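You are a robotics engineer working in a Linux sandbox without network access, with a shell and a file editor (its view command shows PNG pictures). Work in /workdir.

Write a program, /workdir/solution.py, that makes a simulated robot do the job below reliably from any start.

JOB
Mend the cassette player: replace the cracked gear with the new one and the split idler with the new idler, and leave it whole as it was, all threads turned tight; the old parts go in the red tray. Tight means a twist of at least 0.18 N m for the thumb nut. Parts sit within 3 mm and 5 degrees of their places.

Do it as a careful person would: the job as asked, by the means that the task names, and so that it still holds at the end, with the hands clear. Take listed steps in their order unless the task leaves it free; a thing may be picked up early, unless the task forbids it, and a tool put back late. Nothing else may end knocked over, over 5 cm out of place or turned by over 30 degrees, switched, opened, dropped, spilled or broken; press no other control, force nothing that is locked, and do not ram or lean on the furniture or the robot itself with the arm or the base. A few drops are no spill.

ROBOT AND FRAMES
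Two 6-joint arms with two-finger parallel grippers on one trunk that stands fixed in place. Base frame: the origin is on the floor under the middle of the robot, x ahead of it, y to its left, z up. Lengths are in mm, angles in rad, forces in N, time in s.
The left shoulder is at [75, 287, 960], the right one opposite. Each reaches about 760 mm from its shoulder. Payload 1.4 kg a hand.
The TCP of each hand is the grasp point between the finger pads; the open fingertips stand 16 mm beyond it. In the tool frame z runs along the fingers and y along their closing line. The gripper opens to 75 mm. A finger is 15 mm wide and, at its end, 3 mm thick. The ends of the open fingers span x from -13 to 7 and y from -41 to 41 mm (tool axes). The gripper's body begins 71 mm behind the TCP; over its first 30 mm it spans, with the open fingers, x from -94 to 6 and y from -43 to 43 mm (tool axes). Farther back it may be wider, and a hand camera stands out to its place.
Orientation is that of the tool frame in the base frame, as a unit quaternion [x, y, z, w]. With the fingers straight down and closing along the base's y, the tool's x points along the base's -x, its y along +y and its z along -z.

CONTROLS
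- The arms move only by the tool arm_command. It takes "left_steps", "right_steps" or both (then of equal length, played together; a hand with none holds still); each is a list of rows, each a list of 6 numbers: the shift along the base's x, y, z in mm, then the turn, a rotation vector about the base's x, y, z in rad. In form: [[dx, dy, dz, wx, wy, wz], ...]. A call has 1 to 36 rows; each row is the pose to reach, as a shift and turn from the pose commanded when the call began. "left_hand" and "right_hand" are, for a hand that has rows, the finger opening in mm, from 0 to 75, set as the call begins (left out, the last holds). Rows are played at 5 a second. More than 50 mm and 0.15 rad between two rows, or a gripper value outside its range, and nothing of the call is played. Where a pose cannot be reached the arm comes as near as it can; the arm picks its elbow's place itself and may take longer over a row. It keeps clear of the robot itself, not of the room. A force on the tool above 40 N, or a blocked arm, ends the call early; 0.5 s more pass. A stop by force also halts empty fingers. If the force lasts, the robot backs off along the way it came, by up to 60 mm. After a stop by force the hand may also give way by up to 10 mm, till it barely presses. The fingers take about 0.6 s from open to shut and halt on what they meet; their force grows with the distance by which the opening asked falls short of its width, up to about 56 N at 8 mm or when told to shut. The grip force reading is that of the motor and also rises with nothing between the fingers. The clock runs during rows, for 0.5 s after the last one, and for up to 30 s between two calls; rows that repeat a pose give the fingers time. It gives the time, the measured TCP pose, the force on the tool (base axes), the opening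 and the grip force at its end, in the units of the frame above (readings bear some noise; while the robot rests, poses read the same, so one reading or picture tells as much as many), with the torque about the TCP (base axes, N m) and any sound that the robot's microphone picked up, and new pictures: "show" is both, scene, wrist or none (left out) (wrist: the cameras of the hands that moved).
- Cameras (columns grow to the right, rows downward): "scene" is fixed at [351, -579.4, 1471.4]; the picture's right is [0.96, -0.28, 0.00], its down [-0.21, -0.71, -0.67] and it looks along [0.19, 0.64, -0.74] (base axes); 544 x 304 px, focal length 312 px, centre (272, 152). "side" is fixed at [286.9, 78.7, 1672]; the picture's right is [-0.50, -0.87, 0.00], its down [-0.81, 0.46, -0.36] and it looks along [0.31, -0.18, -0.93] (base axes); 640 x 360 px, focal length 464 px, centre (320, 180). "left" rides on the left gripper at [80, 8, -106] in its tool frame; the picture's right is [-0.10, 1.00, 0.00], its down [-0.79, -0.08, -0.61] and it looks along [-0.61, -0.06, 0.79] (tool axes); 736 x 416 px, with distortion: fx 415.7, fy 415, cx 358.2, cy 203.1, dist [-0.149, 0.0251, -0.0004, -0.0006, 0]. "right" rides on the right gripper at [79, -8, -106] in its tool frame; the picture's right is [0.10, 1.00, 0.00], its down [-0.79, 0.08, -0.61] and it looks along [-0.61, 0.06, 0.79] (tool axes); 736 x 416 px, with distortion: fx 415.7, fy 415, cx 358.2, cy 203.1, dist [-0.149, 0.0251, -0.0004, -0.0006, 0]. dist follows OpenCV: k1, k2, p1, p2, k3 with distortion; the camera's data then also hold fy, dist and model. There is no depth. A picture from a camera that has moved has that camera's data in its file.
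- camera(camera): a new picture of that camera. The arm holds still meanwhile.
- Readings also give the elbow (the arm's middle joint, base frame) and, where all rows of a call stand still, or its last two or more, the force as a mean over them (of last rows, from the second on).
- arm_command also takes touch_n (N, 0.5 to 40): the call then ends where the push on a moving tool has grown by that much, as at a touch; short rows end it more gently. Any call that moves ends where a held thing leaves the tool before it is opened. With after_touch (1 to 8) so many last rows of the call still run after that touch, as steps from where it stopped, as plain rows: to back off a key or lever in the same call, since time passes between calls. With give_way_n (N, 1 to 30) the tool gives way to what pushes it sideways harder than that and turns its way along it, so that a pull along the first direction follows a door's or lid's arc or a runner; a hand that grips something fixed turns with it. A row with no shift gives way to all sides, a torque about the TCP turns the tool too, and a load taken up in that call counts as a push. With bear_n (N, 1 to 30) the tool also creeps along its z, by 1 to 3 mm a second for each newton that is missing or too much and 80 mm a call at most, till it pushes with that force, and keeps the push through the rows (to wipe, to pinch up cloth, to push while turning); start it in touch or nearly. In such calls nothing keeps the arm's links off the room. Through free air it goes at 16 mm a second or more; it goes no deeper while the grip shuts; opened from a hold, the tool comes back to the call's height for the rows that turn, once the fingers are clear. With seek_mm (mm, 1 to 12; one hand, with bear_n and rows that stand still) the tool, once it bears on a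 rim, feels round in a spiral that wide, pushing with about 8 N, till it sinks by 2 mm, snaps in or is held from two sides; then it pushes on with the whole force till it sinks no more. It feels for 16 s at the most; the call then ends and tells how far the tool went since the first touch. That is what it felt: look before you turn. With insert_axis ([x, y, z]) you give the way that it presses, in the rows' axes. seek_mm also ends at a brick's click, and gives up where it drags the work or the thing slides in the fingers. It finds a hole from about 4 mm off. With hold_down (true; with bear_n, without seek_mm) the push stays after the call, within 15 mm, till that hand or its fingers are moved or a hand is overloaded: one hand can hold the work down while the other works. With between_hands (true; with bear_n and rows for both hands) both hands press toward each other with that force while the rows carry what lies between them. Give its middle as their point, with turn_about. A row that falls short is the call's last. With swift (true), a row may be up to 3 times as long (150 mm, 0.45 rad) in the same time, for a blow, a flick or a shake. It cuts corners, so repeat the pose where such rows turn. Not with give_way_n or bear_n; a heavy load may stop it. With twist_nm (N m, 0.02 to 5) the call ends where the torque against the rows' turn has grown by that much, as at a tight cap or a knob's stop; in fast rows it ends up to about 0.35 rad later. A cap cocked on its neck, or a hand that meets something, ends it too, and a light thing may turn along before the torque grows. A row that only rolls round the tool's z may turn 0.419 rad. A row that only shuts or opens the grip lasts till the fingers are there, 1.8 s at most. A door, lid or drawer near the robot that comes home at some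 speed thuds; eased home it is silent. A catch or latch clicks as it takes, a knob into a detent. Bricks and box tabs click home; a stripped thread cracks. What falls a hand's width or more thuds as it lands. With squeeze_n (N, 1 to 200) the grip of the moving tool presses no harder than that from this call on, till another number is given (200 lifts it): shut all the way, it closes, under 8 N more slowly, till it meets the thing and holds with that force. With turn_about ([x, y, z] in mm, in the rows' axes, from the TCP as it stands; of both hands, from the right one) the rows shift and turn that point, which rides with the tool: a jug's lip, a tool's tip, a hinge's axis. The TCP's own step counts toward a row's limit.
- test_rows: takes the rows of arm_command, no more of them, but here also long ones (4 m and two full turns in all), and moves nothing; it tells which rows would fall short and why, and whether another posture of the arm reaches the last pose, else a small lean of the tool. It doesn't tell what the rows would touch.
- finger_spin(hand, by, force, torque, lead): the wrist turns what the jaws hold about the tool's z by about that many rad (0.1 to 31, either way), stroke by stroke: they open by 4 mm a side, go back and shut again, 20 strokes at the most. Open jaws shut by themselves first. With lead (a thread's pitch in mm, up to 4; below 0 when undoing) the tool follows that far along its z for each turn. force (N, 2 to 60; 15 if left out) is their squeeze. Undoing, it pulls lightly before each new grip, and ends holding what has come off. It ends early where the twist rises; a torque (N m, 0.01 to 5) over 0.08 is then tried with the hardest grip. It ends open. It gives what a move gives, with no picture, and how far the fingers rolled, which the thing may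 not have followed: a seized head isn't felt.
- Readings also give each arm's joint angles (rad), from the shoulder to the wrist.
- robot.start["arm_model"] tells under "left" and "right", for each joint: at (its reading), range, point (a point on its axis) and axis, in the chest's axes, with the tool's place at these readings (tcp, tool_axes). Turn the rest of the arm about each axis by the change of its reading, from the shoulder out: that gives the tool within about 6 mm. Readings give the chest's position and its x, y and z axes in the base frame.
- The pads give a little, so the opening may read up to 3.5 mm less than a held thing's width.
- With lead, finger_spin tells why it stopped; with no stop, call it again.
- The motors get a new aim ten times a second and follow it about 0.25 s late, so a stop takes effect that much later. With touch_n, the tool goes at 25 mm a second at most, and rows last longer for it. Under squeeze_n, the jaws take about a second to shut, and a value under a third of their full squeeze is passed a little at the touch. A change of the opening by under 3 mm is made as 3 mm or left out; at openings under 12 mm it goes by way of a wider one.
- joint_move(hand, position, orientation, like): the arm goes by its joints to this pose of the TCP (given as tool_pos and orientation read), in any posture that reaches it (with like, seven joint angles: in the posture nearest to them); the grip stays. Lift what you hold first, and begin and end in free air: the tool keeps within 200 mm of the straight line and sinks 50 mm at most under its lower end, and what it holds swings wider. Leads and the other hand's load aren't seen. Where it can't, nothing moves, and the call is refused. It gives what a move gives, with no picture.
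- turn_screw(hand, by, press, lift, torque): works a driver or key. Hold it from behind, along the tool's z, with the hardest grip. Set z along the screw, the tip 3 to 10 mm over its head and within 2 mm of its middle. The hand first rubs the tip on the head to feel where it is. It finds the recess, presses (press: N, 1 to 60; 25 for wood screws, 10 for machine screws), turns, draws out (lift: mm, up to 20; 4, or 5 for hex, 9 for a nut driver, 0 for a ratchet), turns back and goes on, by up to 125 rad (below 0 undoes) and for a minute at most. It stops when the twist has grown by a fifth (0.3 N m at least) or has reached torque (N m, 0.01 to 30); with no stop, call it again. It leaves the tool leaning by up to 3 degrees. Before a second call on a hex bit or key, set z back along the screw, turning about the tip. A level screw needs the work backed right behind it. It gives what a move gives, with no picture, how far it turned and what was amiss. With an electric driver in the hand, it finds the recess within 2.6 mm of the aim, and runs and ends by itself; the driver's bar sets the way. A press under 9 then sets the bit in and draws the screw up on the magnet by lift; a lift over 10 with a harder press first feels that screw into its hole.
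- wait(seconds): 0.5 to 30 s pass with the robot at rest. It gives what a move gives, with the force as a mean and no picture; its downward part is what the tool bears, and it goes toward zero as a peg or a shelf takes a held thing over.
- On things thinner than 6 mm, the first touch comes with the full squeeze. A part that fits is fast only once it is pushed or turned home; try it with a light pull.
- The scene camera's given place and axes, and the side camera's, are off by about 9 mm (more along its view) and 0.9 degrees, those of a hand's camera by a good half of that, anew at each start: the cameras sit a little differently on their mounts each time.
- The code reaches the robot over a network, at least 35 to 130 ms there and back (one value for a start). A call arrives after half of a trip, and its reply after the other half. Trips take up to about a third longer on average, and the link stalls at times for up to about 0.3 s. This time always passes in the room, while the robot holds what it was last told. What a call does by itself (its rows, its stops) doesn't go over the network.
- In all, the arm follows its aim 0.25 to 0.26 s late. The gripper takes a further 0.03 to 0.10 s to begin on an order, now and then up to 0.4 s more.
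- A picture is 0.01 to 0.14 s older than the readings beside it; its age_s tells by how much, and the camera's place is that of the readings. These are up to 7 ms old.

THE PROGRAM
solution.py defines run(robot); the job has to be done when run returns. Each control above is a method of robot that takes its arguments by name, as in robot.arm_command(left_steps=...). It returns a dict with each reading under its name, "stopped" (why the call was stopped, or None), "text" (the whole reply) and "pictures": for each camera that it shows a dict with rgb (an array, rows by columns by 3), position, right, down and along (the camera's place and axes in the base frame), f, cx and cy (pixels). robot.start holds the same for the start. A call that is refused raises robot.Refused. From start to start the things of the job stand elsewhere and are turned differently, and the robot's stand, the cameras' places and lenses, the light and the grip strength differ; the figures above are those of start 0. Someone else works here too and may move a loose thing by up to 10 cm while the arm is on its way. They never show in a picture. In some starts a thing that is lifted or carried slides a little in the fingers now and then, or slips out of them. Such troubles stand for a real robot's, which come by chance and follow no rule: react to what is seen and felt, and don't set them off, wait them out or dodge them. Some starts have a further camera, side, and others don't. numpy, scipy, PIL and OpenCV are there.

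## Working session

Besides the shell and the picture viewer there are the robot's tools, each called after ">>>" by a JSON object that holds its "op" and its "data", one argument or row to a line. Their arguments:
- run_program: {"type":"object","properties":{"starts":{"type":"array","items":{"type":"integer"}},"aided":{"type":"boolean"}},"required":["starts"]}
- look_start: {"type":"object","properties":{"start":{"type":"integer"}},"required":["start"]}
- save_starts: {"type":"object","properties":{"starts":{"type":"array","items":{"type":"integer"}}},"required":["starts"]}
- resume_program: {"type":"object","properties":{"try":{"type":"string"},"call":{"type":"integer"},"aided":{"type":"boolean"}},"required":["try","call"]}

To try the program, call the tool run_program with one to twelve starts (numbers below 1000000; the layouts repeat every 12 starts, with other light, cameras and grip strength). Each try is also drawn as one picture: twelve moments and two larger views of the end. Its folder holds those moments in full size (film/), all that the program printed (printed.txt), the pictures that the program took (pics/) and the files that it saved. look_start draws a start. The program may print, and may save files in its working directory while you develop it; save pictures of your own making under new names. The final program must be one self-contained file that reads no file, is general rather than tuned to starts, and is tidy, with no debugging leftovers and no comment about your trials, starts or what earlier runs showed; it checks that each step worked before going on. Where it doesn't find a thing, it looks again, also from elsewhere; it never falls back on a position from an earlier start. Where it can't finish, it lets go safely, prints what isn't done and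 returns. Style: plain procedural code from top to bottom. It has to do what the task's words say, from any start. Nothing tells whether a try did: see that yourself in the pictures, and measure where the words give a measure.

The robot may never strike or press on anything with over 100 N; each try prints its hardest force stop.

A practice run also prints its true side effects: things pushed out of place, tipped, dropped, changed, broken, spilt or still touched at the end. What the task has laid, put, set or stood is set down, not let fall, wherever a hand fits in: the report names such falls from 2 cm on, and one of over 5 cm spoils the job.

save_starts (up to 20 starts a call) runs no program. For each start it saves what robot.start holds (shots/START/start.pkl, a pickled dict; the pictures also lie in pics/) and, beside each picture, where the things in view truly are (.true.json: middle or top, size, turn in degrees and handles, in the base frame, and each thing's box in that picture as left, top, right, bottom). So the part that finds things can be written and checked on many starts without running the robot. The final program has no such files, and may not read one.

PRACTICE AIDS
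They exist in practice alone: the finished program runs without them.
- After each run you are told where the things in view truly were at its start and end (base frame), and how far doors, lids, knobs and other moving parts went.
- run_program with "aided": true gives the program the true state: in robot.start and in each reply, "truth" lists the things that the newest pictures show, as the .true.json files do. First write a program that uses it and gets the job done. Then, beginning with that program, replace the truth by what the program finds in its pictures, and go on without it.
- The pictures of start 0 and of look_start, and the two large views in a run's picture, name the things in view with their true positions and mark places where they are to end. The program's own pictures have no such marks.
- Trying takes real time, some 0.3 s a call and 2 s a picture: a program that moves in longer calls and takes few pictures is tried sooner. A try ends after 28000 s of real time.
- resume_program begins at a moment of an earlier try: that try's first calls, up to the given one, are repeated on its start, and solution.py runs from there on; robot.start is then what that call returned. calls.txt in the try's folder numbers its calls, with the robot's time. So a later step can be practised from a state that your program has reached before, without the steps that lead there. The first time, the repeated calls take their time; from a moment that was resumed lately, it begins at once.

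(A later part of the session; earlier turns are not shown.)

View /workdir/v/side_all.png

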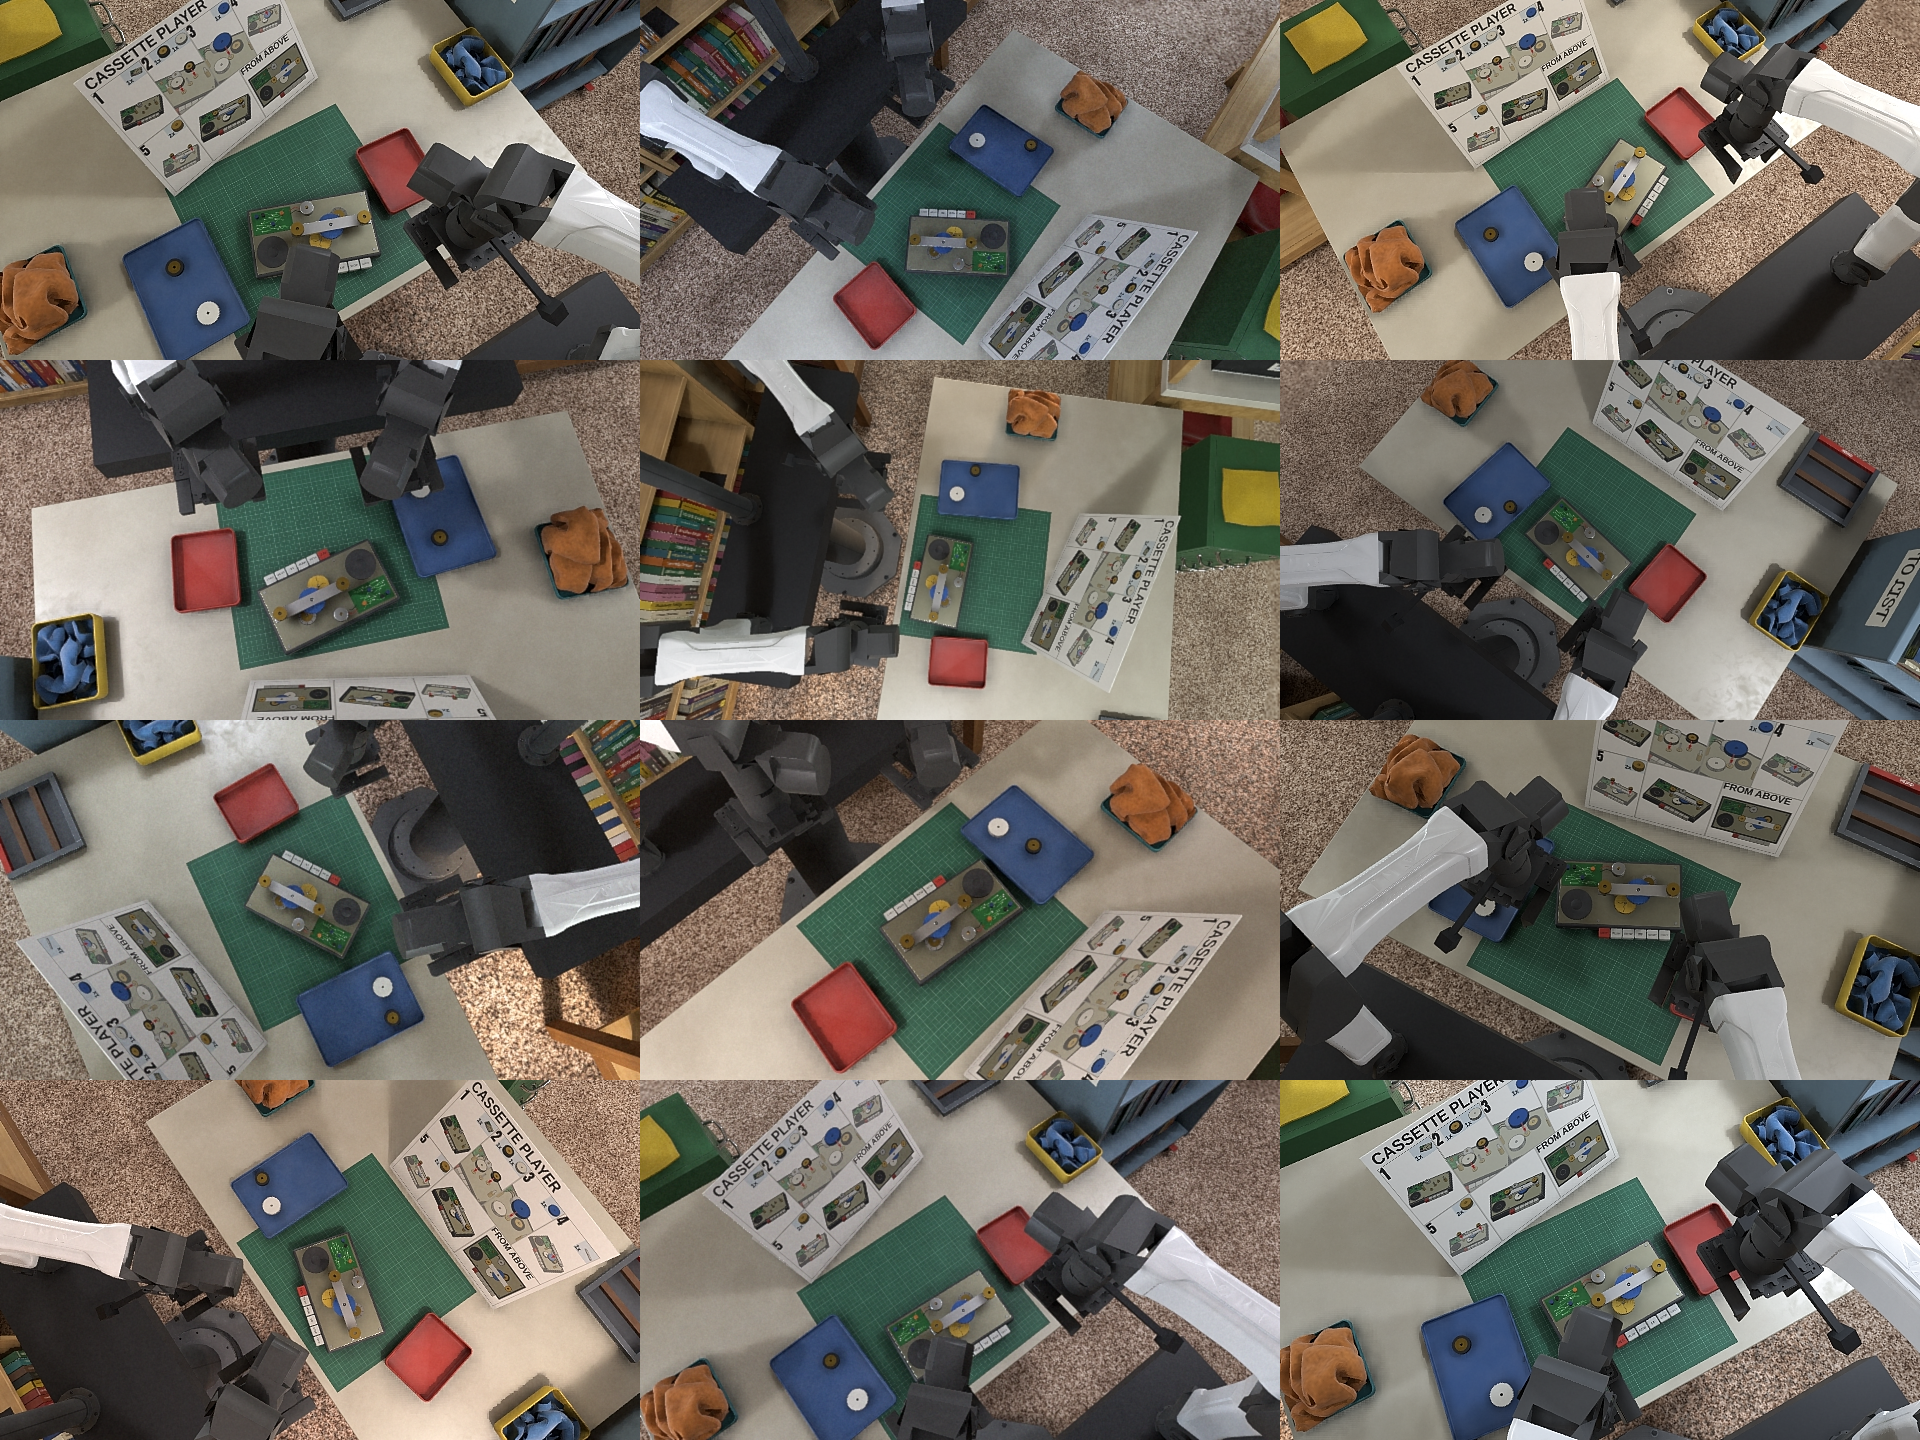

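View /workdir/v/scene_all.png

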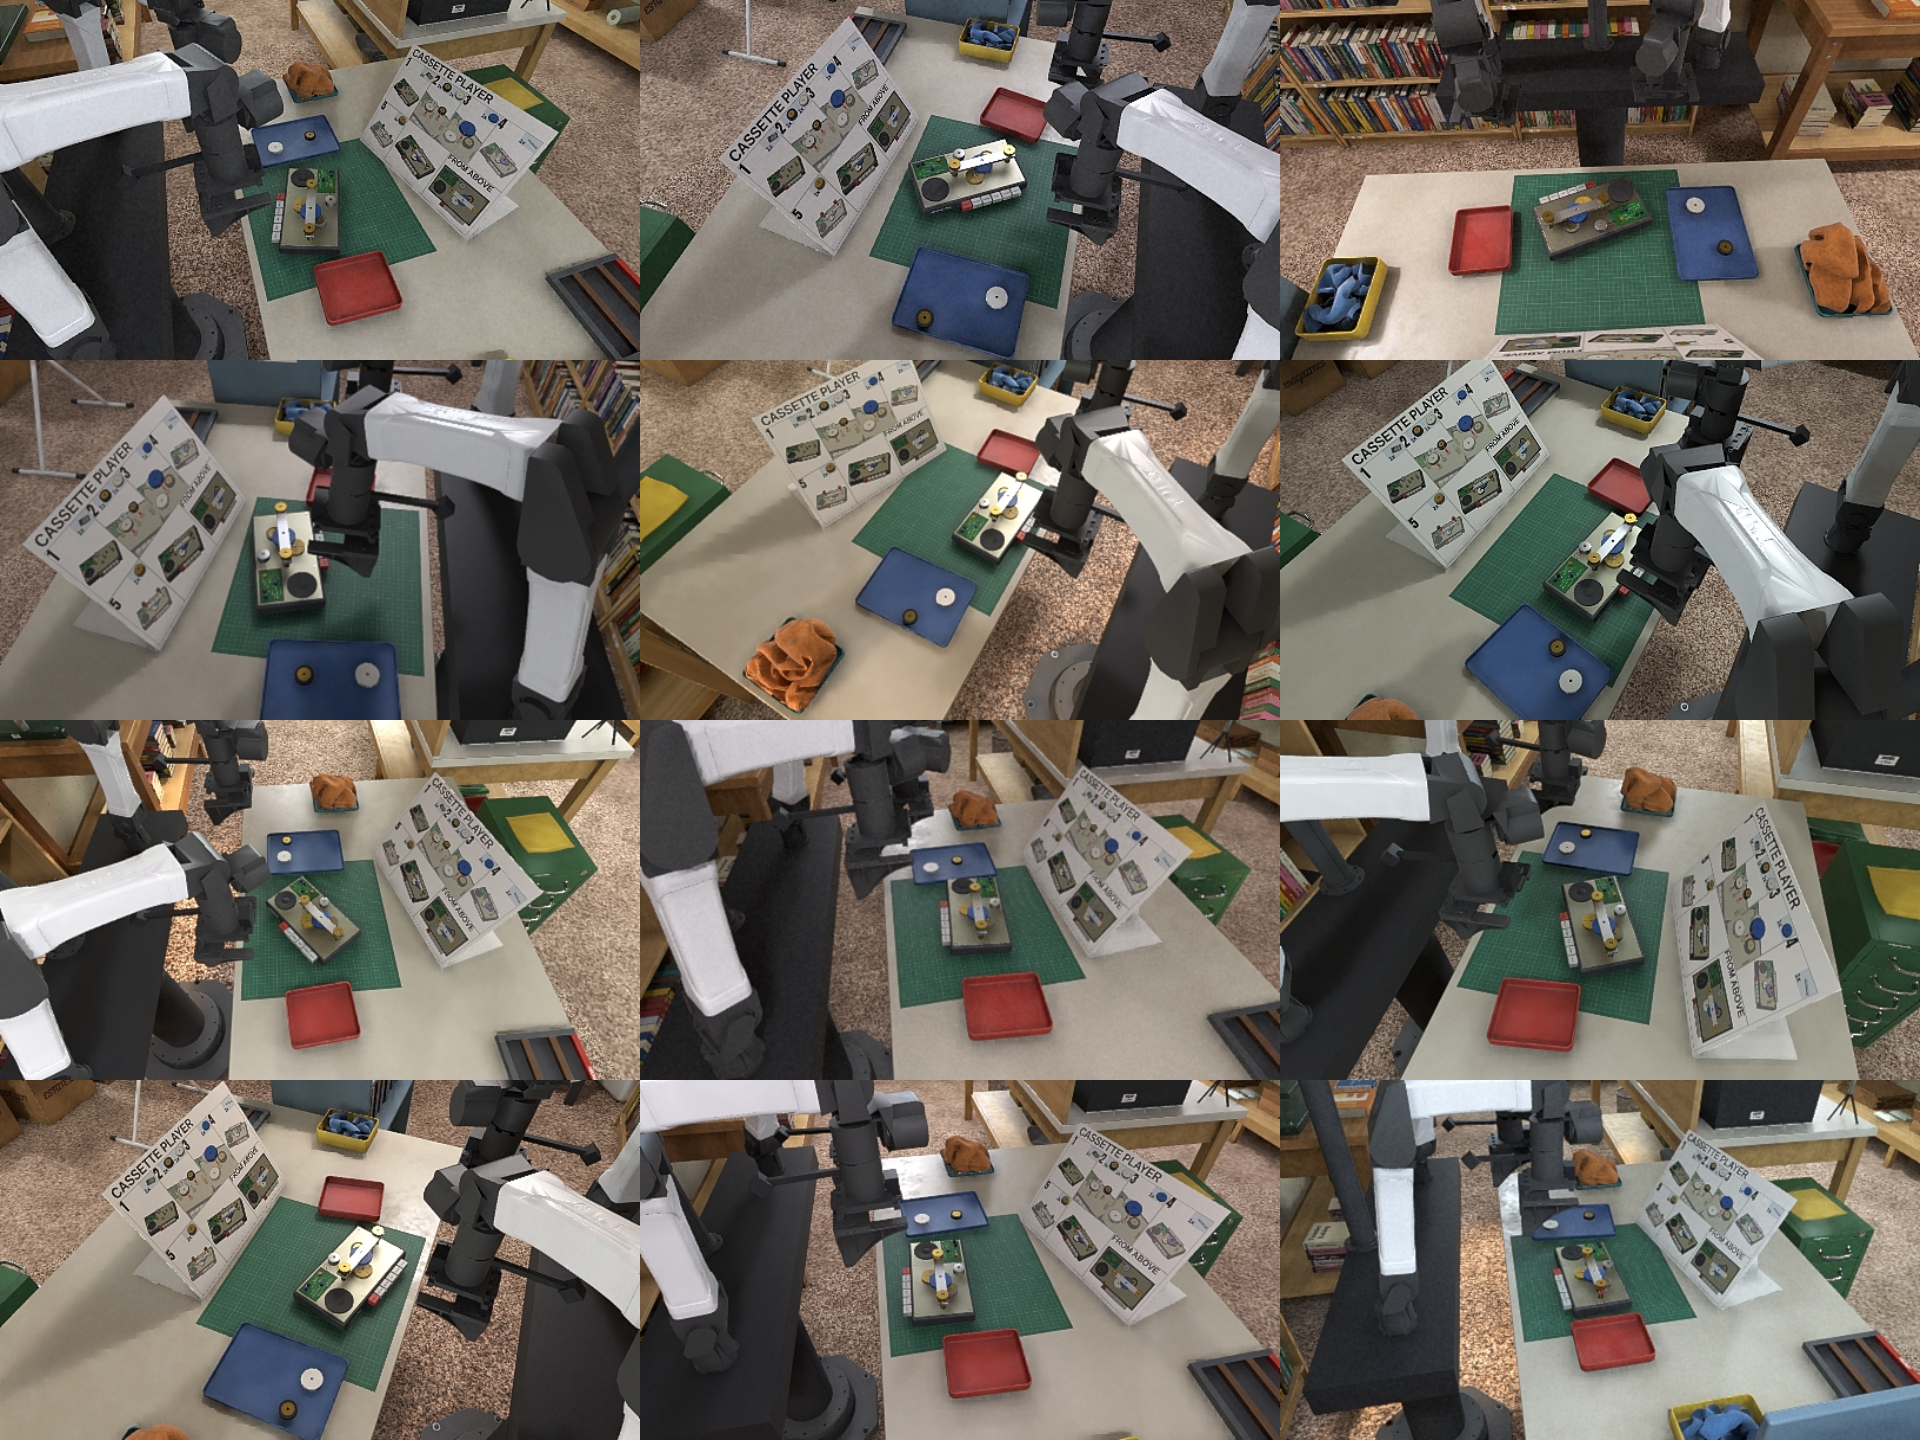

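```bash
cd /workdir; cat > solution.py <<'E'
import numpy as np, pickle, cv2, time
from scipy.spatial.transform import Rotation as Rot

def down(yaw, pitch=0.0):
    return Rot.from_euler('z', yaw) * Rot.from_euler('y', -pitch) * Rot.from_quat([0, 1, 0, 0])

def run(robot):
    log = []
    cmd = {h: (np.array(robot.start[h + '_tool_pos']), Rot.from_quat(robot.start[h + '_orientation'])) for h in ('left', 'right')}
    def move(h, p, R, **kw):
        p0, R0 = cmd[h]
        d = np.array(p) - p0
        w = (R * R0.inv()).as_rotvec()
        n = int(max(1, np.ceil(np.linalg.norm(d) / 30), np.ceil(np.linalg.norm(w) / 0.12)))
        rows = [list(np.r_[d, w] * (i + 1) / n) for i in range(n)]
        rows += [rows[-1]] * 2
        t = time.time()
        r = robot.arm_command(**{h + '_steps': rows}, **kw)
        cmd[h] = (np.array(p, float), R)
        e = (Rot.from_quat(r[h + '_orientation']) * R.inv()).as_rotvec()
        print(len(log), h, 'cmd', np.round(p, 1), 'err', np.round(np.array(r[h + '_tool_pos']) - p, 1), np.round(np.degrees(e), 2), 'F', r[h + '_contact_force'], r['stopped'], r['t'])
        log.append(r)
        return r
    th = {t['name']: t for t in robot.start['truth']} if isinstance(robot.start['truth'], list) else robot.start['truth']
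    print(th)
    c = np.array([484., -67, 800])
    move('left', [300, 300, 1000], down(0))
    r = move('right', [520, -100, 1050], down(0, 0.3), show='both')
    print(r['text'])
    move('right', [640, -60, 980], down(0, 0.3), show='wrist')
    move('right', [640, 80, 980], down(0, 0.3), show='wrist')
    move('right', [484, -67, 950], down(0), show='wrist')
    move('right', [484, -67, 880], down(-0.33), show='wrist')
    move('right', [484, -67, 850], down(-0.33), show='wrist')
    move('right', [484, -67, 850], down(-0.33 + 1.57), show='both')
    move('right', [484, -67, 850], down(-0.33), show='wrist', right_hand=30)
    move('right', [484, -67, 850], down(-0.33), show='wrist', right_hand=0)
    move('right', [484, -67, 850], down(-0.33 - 1.2), show='both', right_hand=75)
    move('right', [484, -67, 900], down(0, -0.6), show='both')
    move('right', [430, -67, 860], down(0, 0.5), show='both')
    move('right', [300, -250, 1000], down(0))
    move('left', [460, 215, 800], down(0), show='wrist')
    move('left', [572, 236, 800], down(0), show='both')
    move('left', [400, 236, 950], down(0))
    pickle.dump(log, open('log.pkl', 'wb'))
E
```

```text
(no output)
```

>>> {"op": "run_program", "data": {
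  "starts": [0],
  "aided": true
}}

```text
start 0: the program ran to its end; ended at 36 s after 17 calls; force stops 0; side effects: none; picture: runs/002_start0/film.png
truly, at the start (base frame, mm): cassette player middle [487.0, -31.0, 776.0], turned -109.0 degrees; gear middle [460.0, 215.0, 748.0], turned -90.0 degrees; idler middle [572.0, 236.0, 748.0], turned 14.0 degrees; reel wheel middle [484.0, -67.0, 782.0], turned -109.0 degrees; bridge bar middle [484.0, -67.0, 797.0], turned -109.0 degrees; thumb nut middle [505.0, -6.0, 808.0], turned -109.0 degrees; thumb nut middle [463.0, -129.0, 808.0], turned -109.0 degrees; cracked gear middle [471.0, -37.0, 777.0], turned -109.0 degrees; split idler middle [497.0, -93.0, 777.0], turned -109.0 degrees; deck scrap top [526.0, -260.0, 744.0], turned -93.0 degrees; red tray middle [526.0, -260.0, 752.0], turned -93.0 degrees; blue tray middle [525.0, 235.0, 746.0], turned -90.0 degrees
truly, at the end (base frame, mm): cassette player middle [487.0, -31.0, 776.0], turned -109.0 degrees; gear middle [460.0, 215.0, 748.0], turned -90.0 degrees; idler middle [572.0, 236.0, 748.0], turned 14.0 degrees; reel wheel middle [484.0, -67.0, 782.0], turned -109.0 degrees; bridge bar middle [484.0, -67.0, 797.0], turned -109.0 degrees; thumb nut middle [505.0, -6.0, 808.0], turned -109.0 degrees; thumb nut middle [463.0, -129.0, 808.0], turned -109.0 degrees; cracked gear middle [471.0, -37.0, 777.0], turned -109.0 degrees; split idler middle [497.0, -93.0, 777.0], turned -109.0 degrees; deck scrap top [526.0, -260.0, 744.0], turned -93.0 degrees; blue tray middle [525.0, 235.0, 746.0], turned -90.0 degrees; red tray middle [526.0, -260.0, 752.0], turned -93.0 degrees; orange t-shirt middle [641.0, 483.0, 781.0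], its own corners (two of the hem, then the upper outer ends) [[640.0, 472.0, 783.0], [648.0, 476.0, 745.0], [660.0, 543.0, 745.0], [698.0, 440.0, 745.0]], the middle of its top edge [702.0, 488.0, 746.0], 17% lying open; teal tray middle [650.0, 490.0, 746.0], turned -90.0 degrees
 [0.57 6.63 0.09] F [-4.8, -1.8, -3.7] None 4.3
t: 4.3
left_tool_pos: [297.2, 301.0, 999.8]
left_orientation: [0.0, 1.0, 0.004, -0.002]
left_contact_force: [-1.6, 0.4, -1.1]
left_ft_torque: [0.02, 0.02, -0.01]
left_grip_width: 75.0
left_gripper_force: 0.0
left_joint angles: [0.002, 0.038, 0.0, 1.709, 1.398, 1.58, 0.002]
left_elbow: [90.1, 300.1, 1223.9]
right_tool_pos: [421.9, -127.0, 1028.7]
right_orientation: [0.0, 0.996, 0.005, 0.092]
right_contact_force: [-4.8, -1.8, -3.7]
right_ft_torque: [0.05, -0.02, -0.02]
right_grip_width: 75.0
right_gripper_force: 0.1
right_joint angles: [0.428, 0.581, 0.0, 0.853, 1.536, 1.635, 0.421]
right_elbow: [210.0, -230.9, 1181.1]
right hand out of reach, approached as far as the arm can: row 6 (row 6: joint 4 at its end (1 is at the shoulder); short by 20.0 mm and 0.017 rad)
right joints allow a turn about the tool's z of: [1.571, -2.618]
chest position: [-0.2, -0.1, 960.2]
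chest axes: [[1.0, 0.0, 0.0], [0.0, 1.0, 0.0], [0.0, 0.0, 1.0]]
2 right cmd [640 -60 980] err [-195.9  -59.6   34. ] [0.89 6.05 0.25] F [-3.8, -1.1, -2.3] None 5.3
3 right cmd [640  80 980] err [-195.2 -193.    31.8] [0.89 6.05 0.25] F [-3.7, -1.2, -1.1] None 6.1
4 right cmd [484 -67 950] err [-194.3 -193.2   31.3] [ 0.34  6.42 -0.11] F [2.7, 1.1, 0.3] None 8.7
5 right cmd [484 -67 880] err [-195.2 -194.2   33.2] [2.28 5.32 0.11] F [-0.9, -0.2, 1.3] None 10.3
6 right cmd [484 -67 850] err [-194.9 -193.6   32.3] [2.2  5.56 0.11] F [1.2, -0.5, 0.0] None 11.5
7 right cmd [484 -67 850] err [-195.5 -193.3   29.6] [-5.44  2.88 -0.45] F [1.5, 0.1, 0.8] None 15.3
8 right cmd [484 -67 850] err [-195.2 -193.8   30.1] [2.28 6.01 0.23] F [2.0, 0.7, -0.7] None 19.0
9 right cmd [484 -67 850] err [-195.2 -193.1   30.2] [2.39 5.99 0.11] F [0.4, -0.1, 0.3] None 20.4
10 right cmd [484 -67 850] err [-196.8 -193.3   30.3] [ 6.16 -0.04  0.1 ] F [1.5, 0.1, -0.2] None 23.4
11 right cmd [484 -67 900] err [-196.1 -192.3   18.6] [ -4.44  -0.7  -20.2 ] F [-3.6, -0.6, -0.8] None 26.4
12 right cmd [430 -67 860] err [-185.4 -192.9   27.3] [ 14.52  12.04 -14.4 ] F [1.0, -0.1, 1.2] None 28.8
13 right cmd [ 300 -250 1000] err [ -55.4  -11.7 -111.4] [ 10.4  -16.64 -17.68] F [1.8, 1.8, 1.1] None 29.5
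14 left cmd [460 215 800] err [0.  1.1 2.2] [ 0.23 -0.46 -0.11] F [-2.5, 0.0, 1.4] None 32.3
15 left cmd [572 236 800] err [-21.8  -6.7   3.9] [ 0.   -2.52  0.  ] F [-6.9, 1.1, 1.7] None 33.7
16 left cmd [400 236 950] err [-30.8  -3.2  -2.3] [ 0.23  0.23 -0.11] F [3.5, -0.1, 0.4] None 36.3
```

```bash
cd /workdir; ls runs/002_start0 runs/002_start0/pics | head -80; cat runs/002_start0/calls.txt | cut -c1-200 | head -20; head -c 2500 runs/002_start0/printed.txt; python3 -c "
import pickle,numpy as np
for s in range(12):
    d=pickle.load(open(f'shots/{s}/start.pkl','rb'))
    print(s,d['chest position'],d['left_tool_pos'],d['right_tool_pos'],d['left_orientation'],d['arm_model']['left']['point'][0],d['arm_model']['right']['point'][0],d['pictures']['right']['f'],d['pictures']['left']['f'],d['pictures']['right']['dist'],d['pictures']['right']['rgb'].shape, d['pictures']['scene']['f'],d['pictures']['scene']['rgb'].shape)
"
```

```text
runs/002_start0:
calls.txt
film
film.png
log.pkl
pics
printed.txt
solution.py

runs/002_start0/pics:
000_left.json
000_left.png
000_right.json
000_right.png
000_scene.json
000_scene.png
000_side.json
000_side.png
002_right.json
002_right.png
002_scene.json
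002_scene.png
003_right.json
003_right.png
004_right.json
004_right.png
005_right.json
005_right.png
006_right.json
006_right.png
008_right.json
008_right.png
009_right.json
009_right.png
009_scene.json
009_scene.png
010_right.json
010_right.png
011_right.json
011_right.png
013_right.json
013_right.png
013_scene.json
013_scene.png
014_right.json
014_right.png
014_scene.json
014_scene.png
015_right.json
015_right.png
015_scene.json
015_scene.png
017_left.json
017_left.png
018_left.json
018_left.png
018_scene.json
018_scene.png
1 2.6 s arm_command
2 4.3 s arm_command
3 5.3 s arm_command
4 6.1 s arm_command
5 8.7 s arm_command
6 10.3 s arm_command
7 11.5 s arm_command
8 15.3 s arm_command
9 19.0 s arm_command
10 20.4 s arm_command
11 23.4 s arm_command
12 26.4 s arm_command
13 28.8 s arm_command
14 29.5 s arm_command
15 32.3 s arm_command
16 33.7 s arm_command
17 36.3 s arm_command
{'cassette player': {'name': 'cassette player', 'centre': [487.0, -31.0, 776.0], 'size': [250.0, 158.0, 72.0], 'yaw': -109.0, 'tilt': 0, 'foot_top_z': [740.0, 811.0]}, 'gear': {'name': 'gear', 'centre': [460.0, 215.0, 748.0], 'size': [42.0, 42.0, 9.0], 'yaw': -90.0, 'tilt': 0, 'foot_top_z': [744.0, 753.0]}, 'idler': {'name': 'idler', 'centre': [572.0, 236.0, 748.0], 'size': [35.0, 35.0, 9.0], 'yaw': 14.0, 'tilt': 0, 'foot_top_z': [744.0, 753.0]}, 'reel wheel': {'name': 'reel wheel', 'centre': [484.0, -67.0, 782.0], 'size': [50.0, 50.0, 19.0], 'yaw': -109.0, 'tilt': 0, 'foot_top_z': [773.0, 792.0]}, 'bridge bar': {'name': 'bridge bar', 'centre': [484.0, -67.0, 797.0], 'size': [156.0, 22.0, 8.0], 'yaw': -109.0, 'tilt': 0, 'foot_top_z': [793.0, 801.0]}, 'thumb nut': {'name': 'thumb nut', 'centre': [463.0, -129.0, 808.0], 'size': [25.0, 25.0, 14.0], 'yaw': -109.0, 'tilt': 0, 'foot_top_z': [801.0, 815.0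]}, 'cracked gear': {'name': 'cracked gear', 'centre': [471.0, -37.0, 777.0], 'size': [42.0, 42.0, 9.0], 'yaw': -109.0, 'tilt': 0, 'foot_top_z': [773.0, 782.0]}, 'split idler': {'name': 'split idler', 'centre': [497.0, -93.0, 777.0], 'size': [35.0, 35.0, 9.0], 'yaw': -109.0, 'tilt': 0, 'foot_top_z': [773.0, 782.0]}, 'deck scrap': {'name': 'deck scrap', 'top': [526.0, -260.0, 744.0], 'size': [124.0, 154.0], 'yaw': -93.0}, 'red tray': {'name': 'red tray', 'centre': [526.0, -260.0, 752.0], 'size': [130.0, 160.0, 25.0], 'yaw': -93.0, 'tilt': 0, 'foot_top_z': [740.0, 765.0]}, 'blue tray': {'name': 'blue tray', 'centre': [525.0, 235.0, 746.0], 'size': [170.0, 240.0, 12.0], 'yaw': -90.0, 'tilt': 0, 'foot_top_z': [740.0, 752.0]}}
0 left cmd [ 300  300 1000] err [-2.8  1.  -0.2] [0.46 0.23 0.  ] F [-1.5, -0.1, -1.4] None 2.6
1 right cmd [ 520 -100 1050] err [-98.1 -27.  -21.3] [0.57 6.63 0.09] F [-4.8, -1.8, -3.7] None 4.3
t: 4.3
left_tool_pos: [297.2, 301.0, 999.8]
left_orientation: [0.0, 1.0, 0.004, -0.002]
left_contact_force: [-1.6, 0.4, -1.1]
left_ft_torque: [0.02, 0.02, -0.01]
left_grip_width: 75.0
left_gripper_force: 0.0
left_joint angles: [0.002, 0.038, 0.0, 1.709, 1.398, 1.58, 0.002]
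left_elbow: [90.1, 300.1, 1223.9]
right_tool_pos: [421.9, -127.0, 1028.7]
right_orientation: [0.0, 0.996, 0.005, 0.092]
right_contact_force: [-4.8, -1.8, -3.7]
right_ft_torque: [0.05, -0.02, -0.02]
right_grip_width: 75.0
right_gripper_force: 0.1
right_joint angles: [0.428, 0.581, 0.0, 0.853, 1.536, 1.635, 0.421]
right_elbow: [210.0, -230.9, 1181.1]
right hand out of reach, approached 0 [-0.2, -0.1, 960.2] [261.4, 83.7, 1009.2] [286.3, -172.3, 998.8] [0.001, 1.0, -0.001, 0.003] [60.0, 300.0, -40.9] [60.0, -300.0, -40.9] 415.7 415.7 [-0.149   0.0251 -0.0004 -0.0006  0.    ] (416, 736, 3) 312.0 (304, 544, 3)
1 [0.2, 0.1, 959.9] [270.1, 47.2, 969.0] [318.3, -233.5, 969.0] [0.002, 1.0, -0.001, 0.004] [60.0, 300.0, -40.9] [60.0, -300.0, -40.9] 415.7 415.7 [-0.149   0.0251 -0.0004 -0.0006  0.    ] (416, 736, 3) 360.5 (304, 544, 3)
2 [0.1, -0.0, 959.9] [308.8, 124.4, 969.2] [328.2, -220.1, 965.5] [0.003, 1.0, -0.003, -0.002] [60.0, 300.0, -40.9] [60.0, -300.0, -40.9] 415.7 415.7 [-0.149   0.0251 -0.0004 -0.0006  0.    ] (416, 736, 3) 343.5 (304, 544, 3)
3 [-0.1, -0.0, 960.0] [317.9, 103.7, 968.9] [287.7, -170.1, 1004.2] [-0.001, 1.0, 0.006, -0.001] [60.0, 300.0, -40.9] [60.0, -300.0, -40.9] 415.7 415.7 [-0.149   0.0251 -0.0004 -0.0006  0.    ] (416, 736, 3) 379.7 (304, 544, 3)
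4 [0.1, 0.1, 960.1] [268.8, 56.4, 1010.8] [309.5, -246.4, 969.0] [0.002, 1.0, -0.002, 0.005] [60.0, 300.0, -40.9] [60.0, -300.0, -40.9] 415.7 415.7 [-0.149   0.0251 -0.0004 -0.0006  0.    ] (416, 736, 3) 333.4 (304, 544, 3)
5 [-0.1, 0.2, 960.0] [272.6, 31.1, 969.5] [303.4, -252.9, 968.9] [0.002, 1.0, -0.001, 0.004] [60.0, 300.0, -40.9] [60.0, -300.0, -40.9] 415.7 415.7 [-0.149   0.0251 -0.0004 -0.0006  0.    ] (416, 736, 3) 355.5 (304, 544, 3)
6 [0.1, -0.1, 959.8] [321.7, 231.7, 1024.6] [321.8, -92.3, 968.9] [0.0, 1.0, 0.003, 0.003] [60.0, 300.0, -40.9] [60.0, -300.0, -40.9] 415.7 415.7 [-0.149   0.0251 -0.0004 -0.0006  0.    ] (416, 736, 3) 297.8 (304, 544, 3)
7 [-0.1, -0.1, 959.8] [308.4, 132.6, 969.1] [254.8, -96.8, 1013.6] [0.0, 1.0, 0.0, 0.004] [60.0, 300.0, -40.9] [60.0, -300.0, -40.9] 415.7 415.7 [-0.149   0.0251 -0.0004 -0.0006  0.    ] (416, 736, 3) 321.1 (304, 544, 3)
8 [-0.1, -0.1, 959.9] [336.5, 208.5, 969.0] [317.1, -102.7, 968.8] [0.0, 1.0, -0.004, 0.003] [60.0, 300.0, -40.9] [60.0, -300.0, -40.9] 415.7 415.7 [-0.149   0.0251 -0.0004 -0.0006  0.    ] (416, 736, 3) 343.2 (304, 544, 3)
9 [0.0, 0.1, 960.0] [268.3, 50.2, 969.7] [281.0, -177.8, 1010.3] [0.001, 1.0, -0.005, 0.001] [60.0, 300.0, -40.9] [60.0, -300.0, -40.9] 415.7 415.7 [-0.149   0.0251 -0.0004 -0.0006  0.    ] (416, 736, 3) 369.5 (304, 544, 3)
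10 [-0.2, -0.0, 960.1] [273.1, 24.4, 969.5] [305.7, -250.0, 1032.7] [0.002, 1.0, -0.001, 0.005] [60.0, 300.0, -40.9] [60.0, -300.0, -40.9] 415.7 415.7 [-0.149   0.0251 -0.0004 -0.0006  0.    ] (416, 736, 3) 328.4 (304, 544, 3)
11 [0.1, -0.1, 960.1] [271.7, 34.1, 989.6] [312.8, -244.5, 1031.4] [0.002, 1.0, 0.0, 0.003] [60.0, 300.0, -40.9] [60.0, -300.0, -40.9] 415.7 415.7 [-0.149   0.0251 -0.0004 -0.0006  0.    ] (416, 736, 3) 417.6 (304, 544, 3)
```

View /workdir/runs/002_start0/film.png

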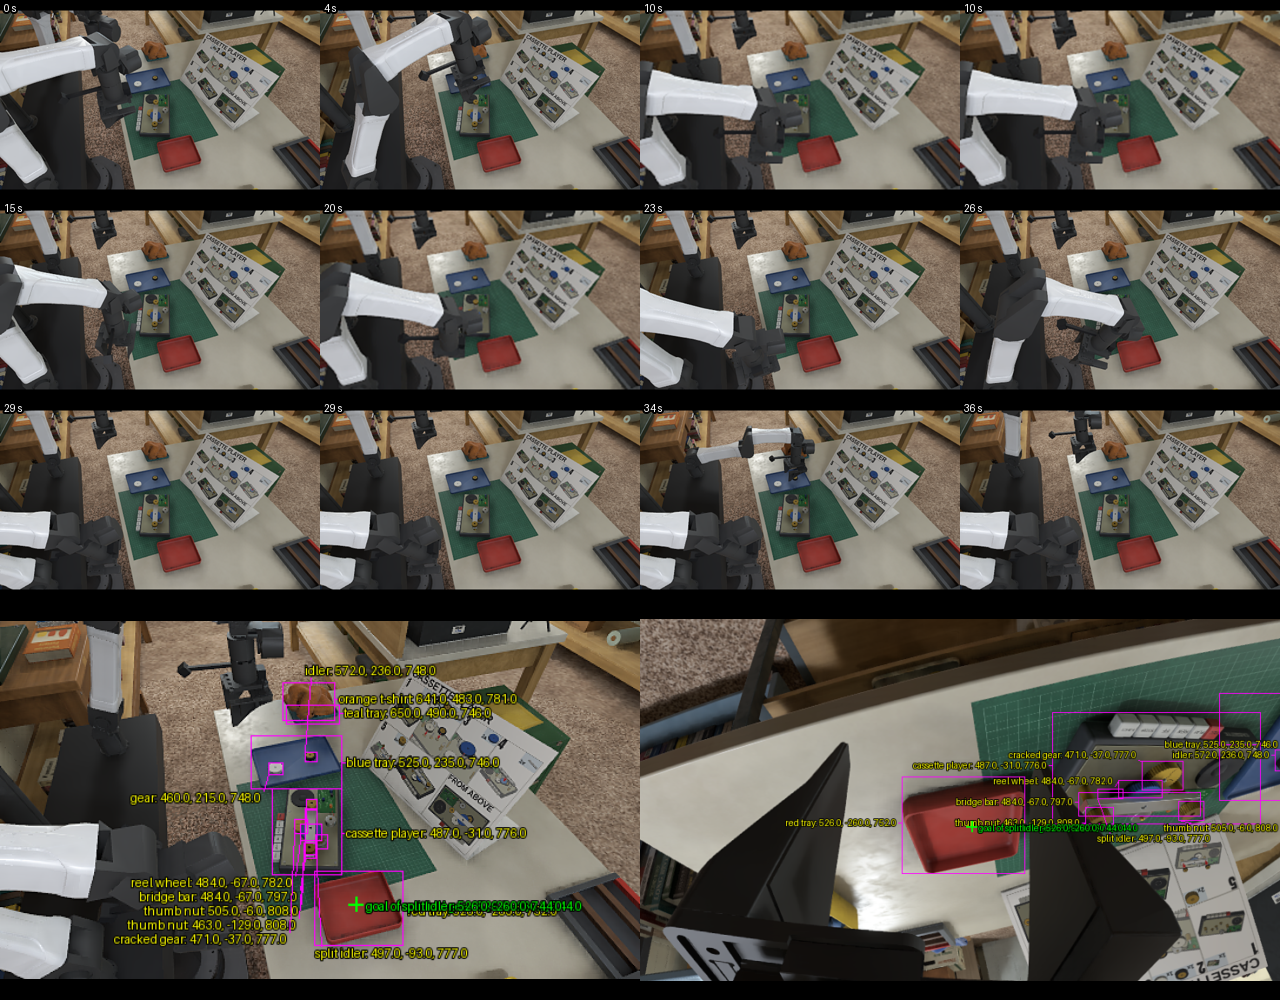

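```bash
cd /workdir; cat > kin.py <<'E'
import numpy as np
from scipy.spatial.transform import Rotation as Rot
J=[0,1,3,4,5,6]
def rotm(a,t):
    K=np.array([[0,-a[2],a[1]],[a[2],0,-a[0]],[-a[1],a[0],0]])
    return np.eye(3)+np.sin(t)*K+(1-np.cos(t))*K@K
def fk(m,q,jac=False):
    R=np.eye(3);p=np.zeros(3);ax=[];pt=[]
    for j in J:
        a=np.array(m['axis'][j]);a=a/np.linalg.norm(a);c=np.array(m['point'][j])
        ax.append(R@a);pt.append(R@c+p)
        Q=rotm(a,q[j]-m['at'][j]);p=p+R@(c-Q@c);R=R@Q
    t=R@np.array(m['tcp'])+p;T=R@np.array(m['tool_axes']).T
    if jac:
        Jm=np.array([np.r_[np.cross(a,t-c),a] for a,c in zip(ax,pt)]).T
        return t+[0,0,960],T,Jm
    return t+[0,0,960],T
def ik(m,p,R,q=None):
    q=np.array(m['at'] if q is None else q,float);rg=np.array(m['range'])
    for i in range(60):
        t,T,Jm=fk(m,q,True)
        e=np.r_[p-t,200*Rot.from_matrix(R@T.T).as_rotvec()];Jm[3:]*=200
        if np.linalg.norm(e)<0.02:break
        d=Jm.T@np.linalg.solve(Jm@Jm.T+25*np.eye(6),e)
        d*=min(1,0.4/np.abs(d).max())
        q[J]+=d;q=np.clip(q,rg[:,0],rg[:,1]);q[3]=max(q[3],0.25)
    return q,np.linalg.norm(e)
E
cat > tmp2.py <<'E'
import pickle,json,glob,numpy as np
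from kin import *
d=pickle.load(open('shots/0/start.pkl','rb'))
log=pickle.load(open('runs/002_start0/log.pkl','rb'))
for r in log:
    for h in ('right',):
        p,T=fk(d['arm_model'][h],r[h+'_joint angles'])
        print(np.round(p-r[h+'_tool_pos'],1),np.round(np.degrees((Rot.from_matrix(T)*Rot.from_quat(r[h+'_orientation']).inv()).as_rotvec()),2), r[h+'_joint angles'])
for s in range(12):
    th={}
    for f in glob.glob(f'shots/{s}/pics/*.true.json'):
        for t in json.load(open(f))['things']:
            th[(t['name'],tuple(t.get('centre',t.get('top'))))]=t
    out=[]
    for (n,c) in sorted(th):
        if n in('thumb nut','reel wheel','split idler','cracked gear','gear','idler','red tray'):
            out.append(f"{n[:7]} L{np.hypot(c[0]-60,c[1]-300):.0f} R{np.hypot(c[0]-60,c[1]+300):.0f}")
    print(s,' | '.join(out))
E
python3 tmp2.py
```

```text
[ 0.3 -0.2  0.1] [ 0.03 -0.01  0.01] [0.436, 0.099, 0.0, 1.646, 1.391, 1.564, 0.44]
[-0.1  0.1  0.4] [0.13 0.09 0.1 ] [0.428, 0.581, 0.0, 0.853, 1.536, 1.635, 0.421]
[ 0.2 -0.1  0.6] [ 0.06 -0.07 -0.04] [0.422, 0.675, 0.0, 0.759, 1.522, 1.635, 0.415]
[0.3 0.  0.4] [-0.05 -0.05 -0.02] [0.436, 0.696, 0.0, 0.733, 1.529, 1.639, 0.428]
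[0.2 0.  0.1] [-0.1  -0.13  0.01] [0.133, 0.115, 0.0, 1.723, 1.412, 1.552, 0.134]
[-0.3  0.4 -0.1] [0.02 0.01 0.11] [0.065, 0.12, 0.0, 1.99, 1.122, 1.525, 0.389]
[ 0.3 -0.1  0.1] [ 0.08 -0.06 -0.01] [0.065, 0.168, 0.0, 2.065, 1.002, 1.525, 0.391]
[0.2 0.1 0.2] [-0.02  0.05 -0.01] [0.367, 0.106, 0.0, 2.149, 0.969, 1.641, -0.862]
[0.2 0.3 0.1] [-0.02 -0.06  0.05] [0.066, 0.178, 0.0, 2.065, 1.0, 1.525, 0.389]
[0.2 0.1 0.1] [ 0.03 -0.02  0.03] [0.066, 0.178, 0.0, 2.065, 1.0, 1.522, 0.391]
[-0.  -0.1 -0.2] [0.05 0.02 0.05] [-0.096, -0.063, 0.0, 2.32, 0.895, 1.463, 1.431]
[ 0.1 -0.2  0.1] [ 0.01 -0.02 -0.08] [0.012, 0.534, 0.0, 1.644, 1.527, 1.433, 0.349]
[-0.  -0.4 -0.2] [-0.03  0.12 -0.12] [0.019, -0.424, 0.0, 2.538, 0.717, 1.443, 0.351]
[-0.  -0.   0.1] [ 0.06 -0.03  0.03] [0.012, -0.435, 0.0, 2.538, 0.721, 1.442, 0.344]
[-0.2  0.1 -0.1] [0.06 0.09 0.03] [0.012, -0.433, 0.0, 2.538, 0.721, 1.442, 0.344]
[-0.1  0.1 -0. ] [0.06 0.09 0.03] [0.012, -0.433, 0.0, 2.538, 0.721, 1.442, 0.344]
[0.2 0.1 0.3] [ 0.06 -0.03  0.03] [0.012, -0.435, 0.0, 2.538, 0.721, 1.442, 0.344]
0 cracked L531 R488 | gear L409 R652 | idler L516 R741 | red tra L729 R468 | reel wh L561 R484 | split i L588 R484 | thumb n L589 R438 | thumb n L540 R533
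1 cracked L608 R505 | gear L379 R573 | idler L478 R711 | red tra L755 R412 | reel wh L624 R487 | split i L639 R472 | thumb n L613 R424 | thumb n L640 R550
2 cracked L535 R475 | gear L409 R652 | idler L513 R760 | red tra L748 R471 | reel wh L566 R493 | split i L594 R510 | thumb n L511 R506 | thumb n L624 R488
3 cracked L535 R475 | gear L253 R555 | idler L358 R622 | red tra L653 R325 | reel wh L567 R490 | split i L596 R506 | thumb n L515 R509 | thumb n L622 R479
4 cracked L589 R449 | gear L463 R631 | idler L490 R721 | red tra L810 R513 | reel wh L621 R459 | split i L650 R470 | thumb n L667 R437 | thumb n L579 R488
5 cracked L561 R450 | gear L376 R586 | idler L446 R591 | red tra L784 R484 | reel wh L593 R455 | split i L621 R462 | thumb n L634 R425 | thumb n L556 R492
6 cracked L519 R584 | gear L400 R734 | idler L419 R797 | red tra L677 R488 | reel wh L551 R606 | split i L579 R627 | thumb n L493 R608 | thumb n L610 R610
7 cracked L488 R535 | gear L352 R665 | idler L431 R729 | red tra L678 R443 | reel wh L518 R534 | split i L546 R536 | thumb n L551 R493 | thumb n L491 R580
8 cracked L485 R557 | gear L300 R684 | idler L346 R762 | red tra L583 R389 | reel wh L517 R572 | split i L546 R588 | thumb n L467 R591 | thumb n L571 R561
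9 cracked L593 R482 | gear L470 R647 | idler L473 R711 | red tra L833 R545 | reel wh L624 R484 | split i L651 R489 | thumb n L656 R448 | thumb n L596 R525
10 cracked L561 R433 | gear L424 R600 | idler L519 R674 | red tra L786 R467 | reel wh L593 R442 | split i L623 R452 | thumb n L639 R416 | thumb n L551 R474
11 cracked L570 R433 | gear L377 R578 | idler L481 R679 | red tra L750 R416 | reel wh L603 R445 | split i L632 R458 | thumb n L555 R470 | thumb n L653 R428
```

```bash
cd /workdir; cat > solution.py <<'E'
import numpy as np, pickle, cv2, time
from scipy.spatial.transform import Rotation as Rot

def down(yaw, pitch=0.0):
    return Rot.from_euler('z', yaw) * Rot.from_euler('y', -pitch) * Rot.from_quat([0, 1, 0, 0])

def run(robot):
    log = []
    cmd = {h: (np.array(robot.start[h + '_tool_pos']), Rot.from_quat(robot.start[h + '_orientation'])) for h in ('left', 'right')}
    def move(h, p, R, **kw):
        p0, R0 = cmd[h]
        d = np.array(p) - p0
        w = (R * R0.inv()).as_rotvec()
        n = int(max(1, np.ceil(np.linalg.norm(d) / 30), np.ceil(np.linalg.norm(w) / 0.12)))
        rows = [list(np.r_[d, w] * (i + 1) / n) for i in range(n)]
        rows += [rows[-1]] * 2
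        r = robot.arm_command(**{h + '_steps': rows}, **kw)
        cmd[h] = (np.array(p, float), R)
        if 'out of reach' in r['text']:
            print('SHORT')
            cmd[h] = (np.array(r[h + '_tool_pos']), Rot.from_quat(r[h + '_orientation']))
        e = (Rot.from_quat(r[h + '_orientation']) * R.inv()).as_rotvec()
        print(len(log), h, 'cmd', np.round(p, 1), 'err', np.round(np.array(r[h + '_tool_pos']) - p, 1), np.round(np.degrees(e), 2), 'F', r[h + '_contact_force'], r['stopped'], r['t'])
        log.append(r)
        return r
    move('left', [300, 300, 1000], down(0))
    move('right', [480, -100, 1000], down(0.3, 0.6), show='wrist')
    move('right', [640, -100, 980], down(0.2, 0.8), show='wrist')
    move('right', [620, 20, 980], down(0.3, 0.9), show='wrist')
    move('right', [450, -131, 900], down(0), show='wrist')
    move('right', [468, -131, 850], down(-0.07), show='wrist')
    move('right', [468, -131, 835], down(-0.07), show='wrist', right_hand=30)
    move('right', [468, -131, 835], down(-0.07), show='wrist', right_hand=0)
    move('right', [468, -131, 850], down(1.57), show='both', right_hand=75)
    move('right', [468, -131, 850], down(2.2), show='both')
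    move('right', [468, -131, 850], down(0.4), show='wrist')
    move('right', [468, -131, 850], down(-1.2), show='both')
    move('right', [450, -131, 850], down(0, -0.3), show='both')
    move('right', [430, -131, 850], down(0, 0.5), show='both')
    move('right', [300, -250, 1000], down(0))
    move('left', [457, 150, 800], down(0), show='wrist')
    move('left', [558, 154, 800], down(0, 0.3), show='both')
    move('left', [400, 236, 900], down(0))
    pickle.dump(log, open('log.pkl', 'wb'))
E
```

```text
(no output)
```

>>> {"op": "run_program", "data": {
  "starts": [10],
  "aided": true
}}

```text
start 10: the program ran to its end; ended at 45 s after 18 calls; force stops 0; side effects: none; picture: runs/003_start10/film.png
truly, at the start (base frame, mm): cassette player middle [461.0, -96.0, 776.0], turned -94.0 degrees; gear middle [457.0, 150.0, 748.0], turned -88.0 degrees; idler middle [558.0, 154.0, 748.0], turned -137.0 degrees; reel wheel middle [468.0, -131.0, 782.0], turned -94.0 degrees; bridge bar middle [468.0, -131.0, 797.0], turned -94.0 degrees; thumb nut middle [472.0, -66.0, 808.0], turned -94.0 degrees; thumb nut middle [463.0, -196.0, 808.0], turned -94.0 degrees; cracked gear middle [447.0, -106.0, 777.0], turned -94.0 degrees; split idler middle [487.0, -153.0, 777.0], turned -94.0 degrees; deck scrap top [526.0, -333.0, 744.0], turned -93.0 degrees; blue tray middle [521.0, 173.0, 746.0], turned -88.0 degrees; red tray middle [526.0, -333.0, 752.0], turned -93.0 degrees
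truly, at the end (base frame, mm): cassette player middle [461.0, -96.0, 776.0], turned -94.0 degrees; gear middle [457.0, 150.0, 748.0], turned -88.0 degrees; idler middle [558.0, 154.0, 748.0], turned -137.0 degrees; reel wheel middle [468.0, -131.0, 782.0], turned -94.0 degrees; bridge bar middle [468.0, -131.0, 797.0], turned -94.0 degrees; thumb nut middle [472.0, -66.0, 808.0], turned -94.0 degrees; thumb nut middle [463.0, -196.0, 808.0], turned -94.0 degrees; cracked gear middle [447.0, -106.0, 777.0], turned -94.0 degrees; split idler middle [487.0, -153.0, 777.0], turned -94.0 degrees; deck scrap top [526.0, -333.0, 744.0], turned -93.0 degrees; blue tray middle [521.0, 173.0, 746.0], turned -88.0 degrees; orange t-shirt middle [641.0, 433.0, 781.0], its own corners (two of the hem, then the upper outer ends) [[640.0, 422.0, 783.0], [648.0, 426.0, 745.0], [660.0, 493.0, 745.0], [698.0, 390.0, 745.0]], the middle of its top edge [702.0, 438.0, 746.0], 17% lying open; red tray middle [526.0, -333.0, 752.0], turned -93.0 degrees; teal tray middle [650.0, 440.0, 746.0], turned -90.0 degrees
0 left cmd [ 300  300 1000] err [-1.2  0.8 -0.7] [ 0.69 -0.11 -0.11] F [-2.0, 0.1, -1.5] None 3.0
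1 right cmd [ 480 -100 1000] err [-0.4 -0.7 -0.1] [-0.01  0.14 -0.09] F [-2.9, -1.7, -1.1] None 5.6
2 right cmd [ 640 -100  980] err [-0.4  3.3  2.6] [ 0.33 -0.41  0.25] F [-4.0, -1.3, -2.1] None 7.8
3 right cmd [620  20 980] err [-0.3  1.7  3.3] [ 0.22 -0.23  0.15] F [-4.8, -3.3, -1.3] None 9.8
4 right cmd [ 450 -131  900] err [-1.4  0.4 -0.7] [-0.34  0.34  0.46] F [-1.8, -0.2, -0.3] None 12.5
5 right cmd [ 468 -131  850] err [-0.9  0.4  1.8] [-0.12 -0.22  0.46] F [0.5, 1.5, 0.9] None 13.9
6 right cmd [ 468 -131  835] err [0.2 1.  2.5] [-0.11  0.    0.23] F [0.0, 0.5, 0.4] None 15.1
7 right cmd [ 468 -131  835] err [-0.8  1.1  0. ] [-0.11  0.    0.23] F [-0.5, 0.1, 0.0] None 16.4
8 right cmd [ 468 -131  850] err [-0.3 -0.4 -3.3] [-0.16  0.49 -0.12] F [2.4, 1.4, 0.3] None 20.2
9 right cmd [ 468 -131  850] err [-0.5 -1.  -2.9] [-0.2   0.36 -0.15] F [-0.3, -0.2, -0.2] None 22.4
10 right cmd [ 468 -131  850] err [1.2 0.8 1.2] [ 0.09 -0.45  0.62] F [-0.2, -0.7, 0.4] None 26.6
11 right cmd [ 468 -131  850] err [-1.   0.7 -3. ] [-0.12  0.64  0.52] F [2.5, 1.5, -1.2] None 30.3
SHORT
12 right cmd [ 450 -131  850] err [ 6.9 -0.2  1.3] [ -2.66  -4.47 -18.34] F [13.5, 4.5, 0.4] None 32.9
13 right cmd [ 430 -131  850] err [-2.8  1.1 -4. ] [-0.19  0.63 -0.17] F [2.5, 1.3, 0.0] None 35.3
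14 right cmd [ 300 -250 1000] err [-4.2 -0.6 -2.6] [-0.46  0.46  0.23] F [1.8, 0.7, -1.0] None 37.9
15 left cmd [457 150 800] err [1.  1.5 0.2] [ 0.23 -0.34 -0.23] F [-11.7, 5.9, 0.4] None 40.8
16 left cmd [558 154 800] err [-1.5 -1.7  2.3] [-0.21 -0.06 -0.15] F [-4.0, 0.5, -0.3] None 42.6
17 left cmd [400 236 900] err [ 0.9 -2.4 -0.6] [ 0.23 -0.11  0.23] F [9.6, -1.4, 0.4] None 45.0
```

```bash
cd /workdir; ls runs runs/*start10/pics | grep -v json
```

```text
runs:
002_start0
003_start10

runs/003_start10/pics:
000_left.png
000_right.png
000_scene.png
000_side.png
002_right.png
004_right.png
005_right.png
006_right.png
008_right.png
009_right.png
010_right.png
011_right.png
011_scene.png
012_right.png
012_scene.png
013_right.png
014_right.png
014_scene.png
015_right.png
015_scene.png
016_right.png
016_scene.png
018_left.png
020_left.png
020_scene.png
```

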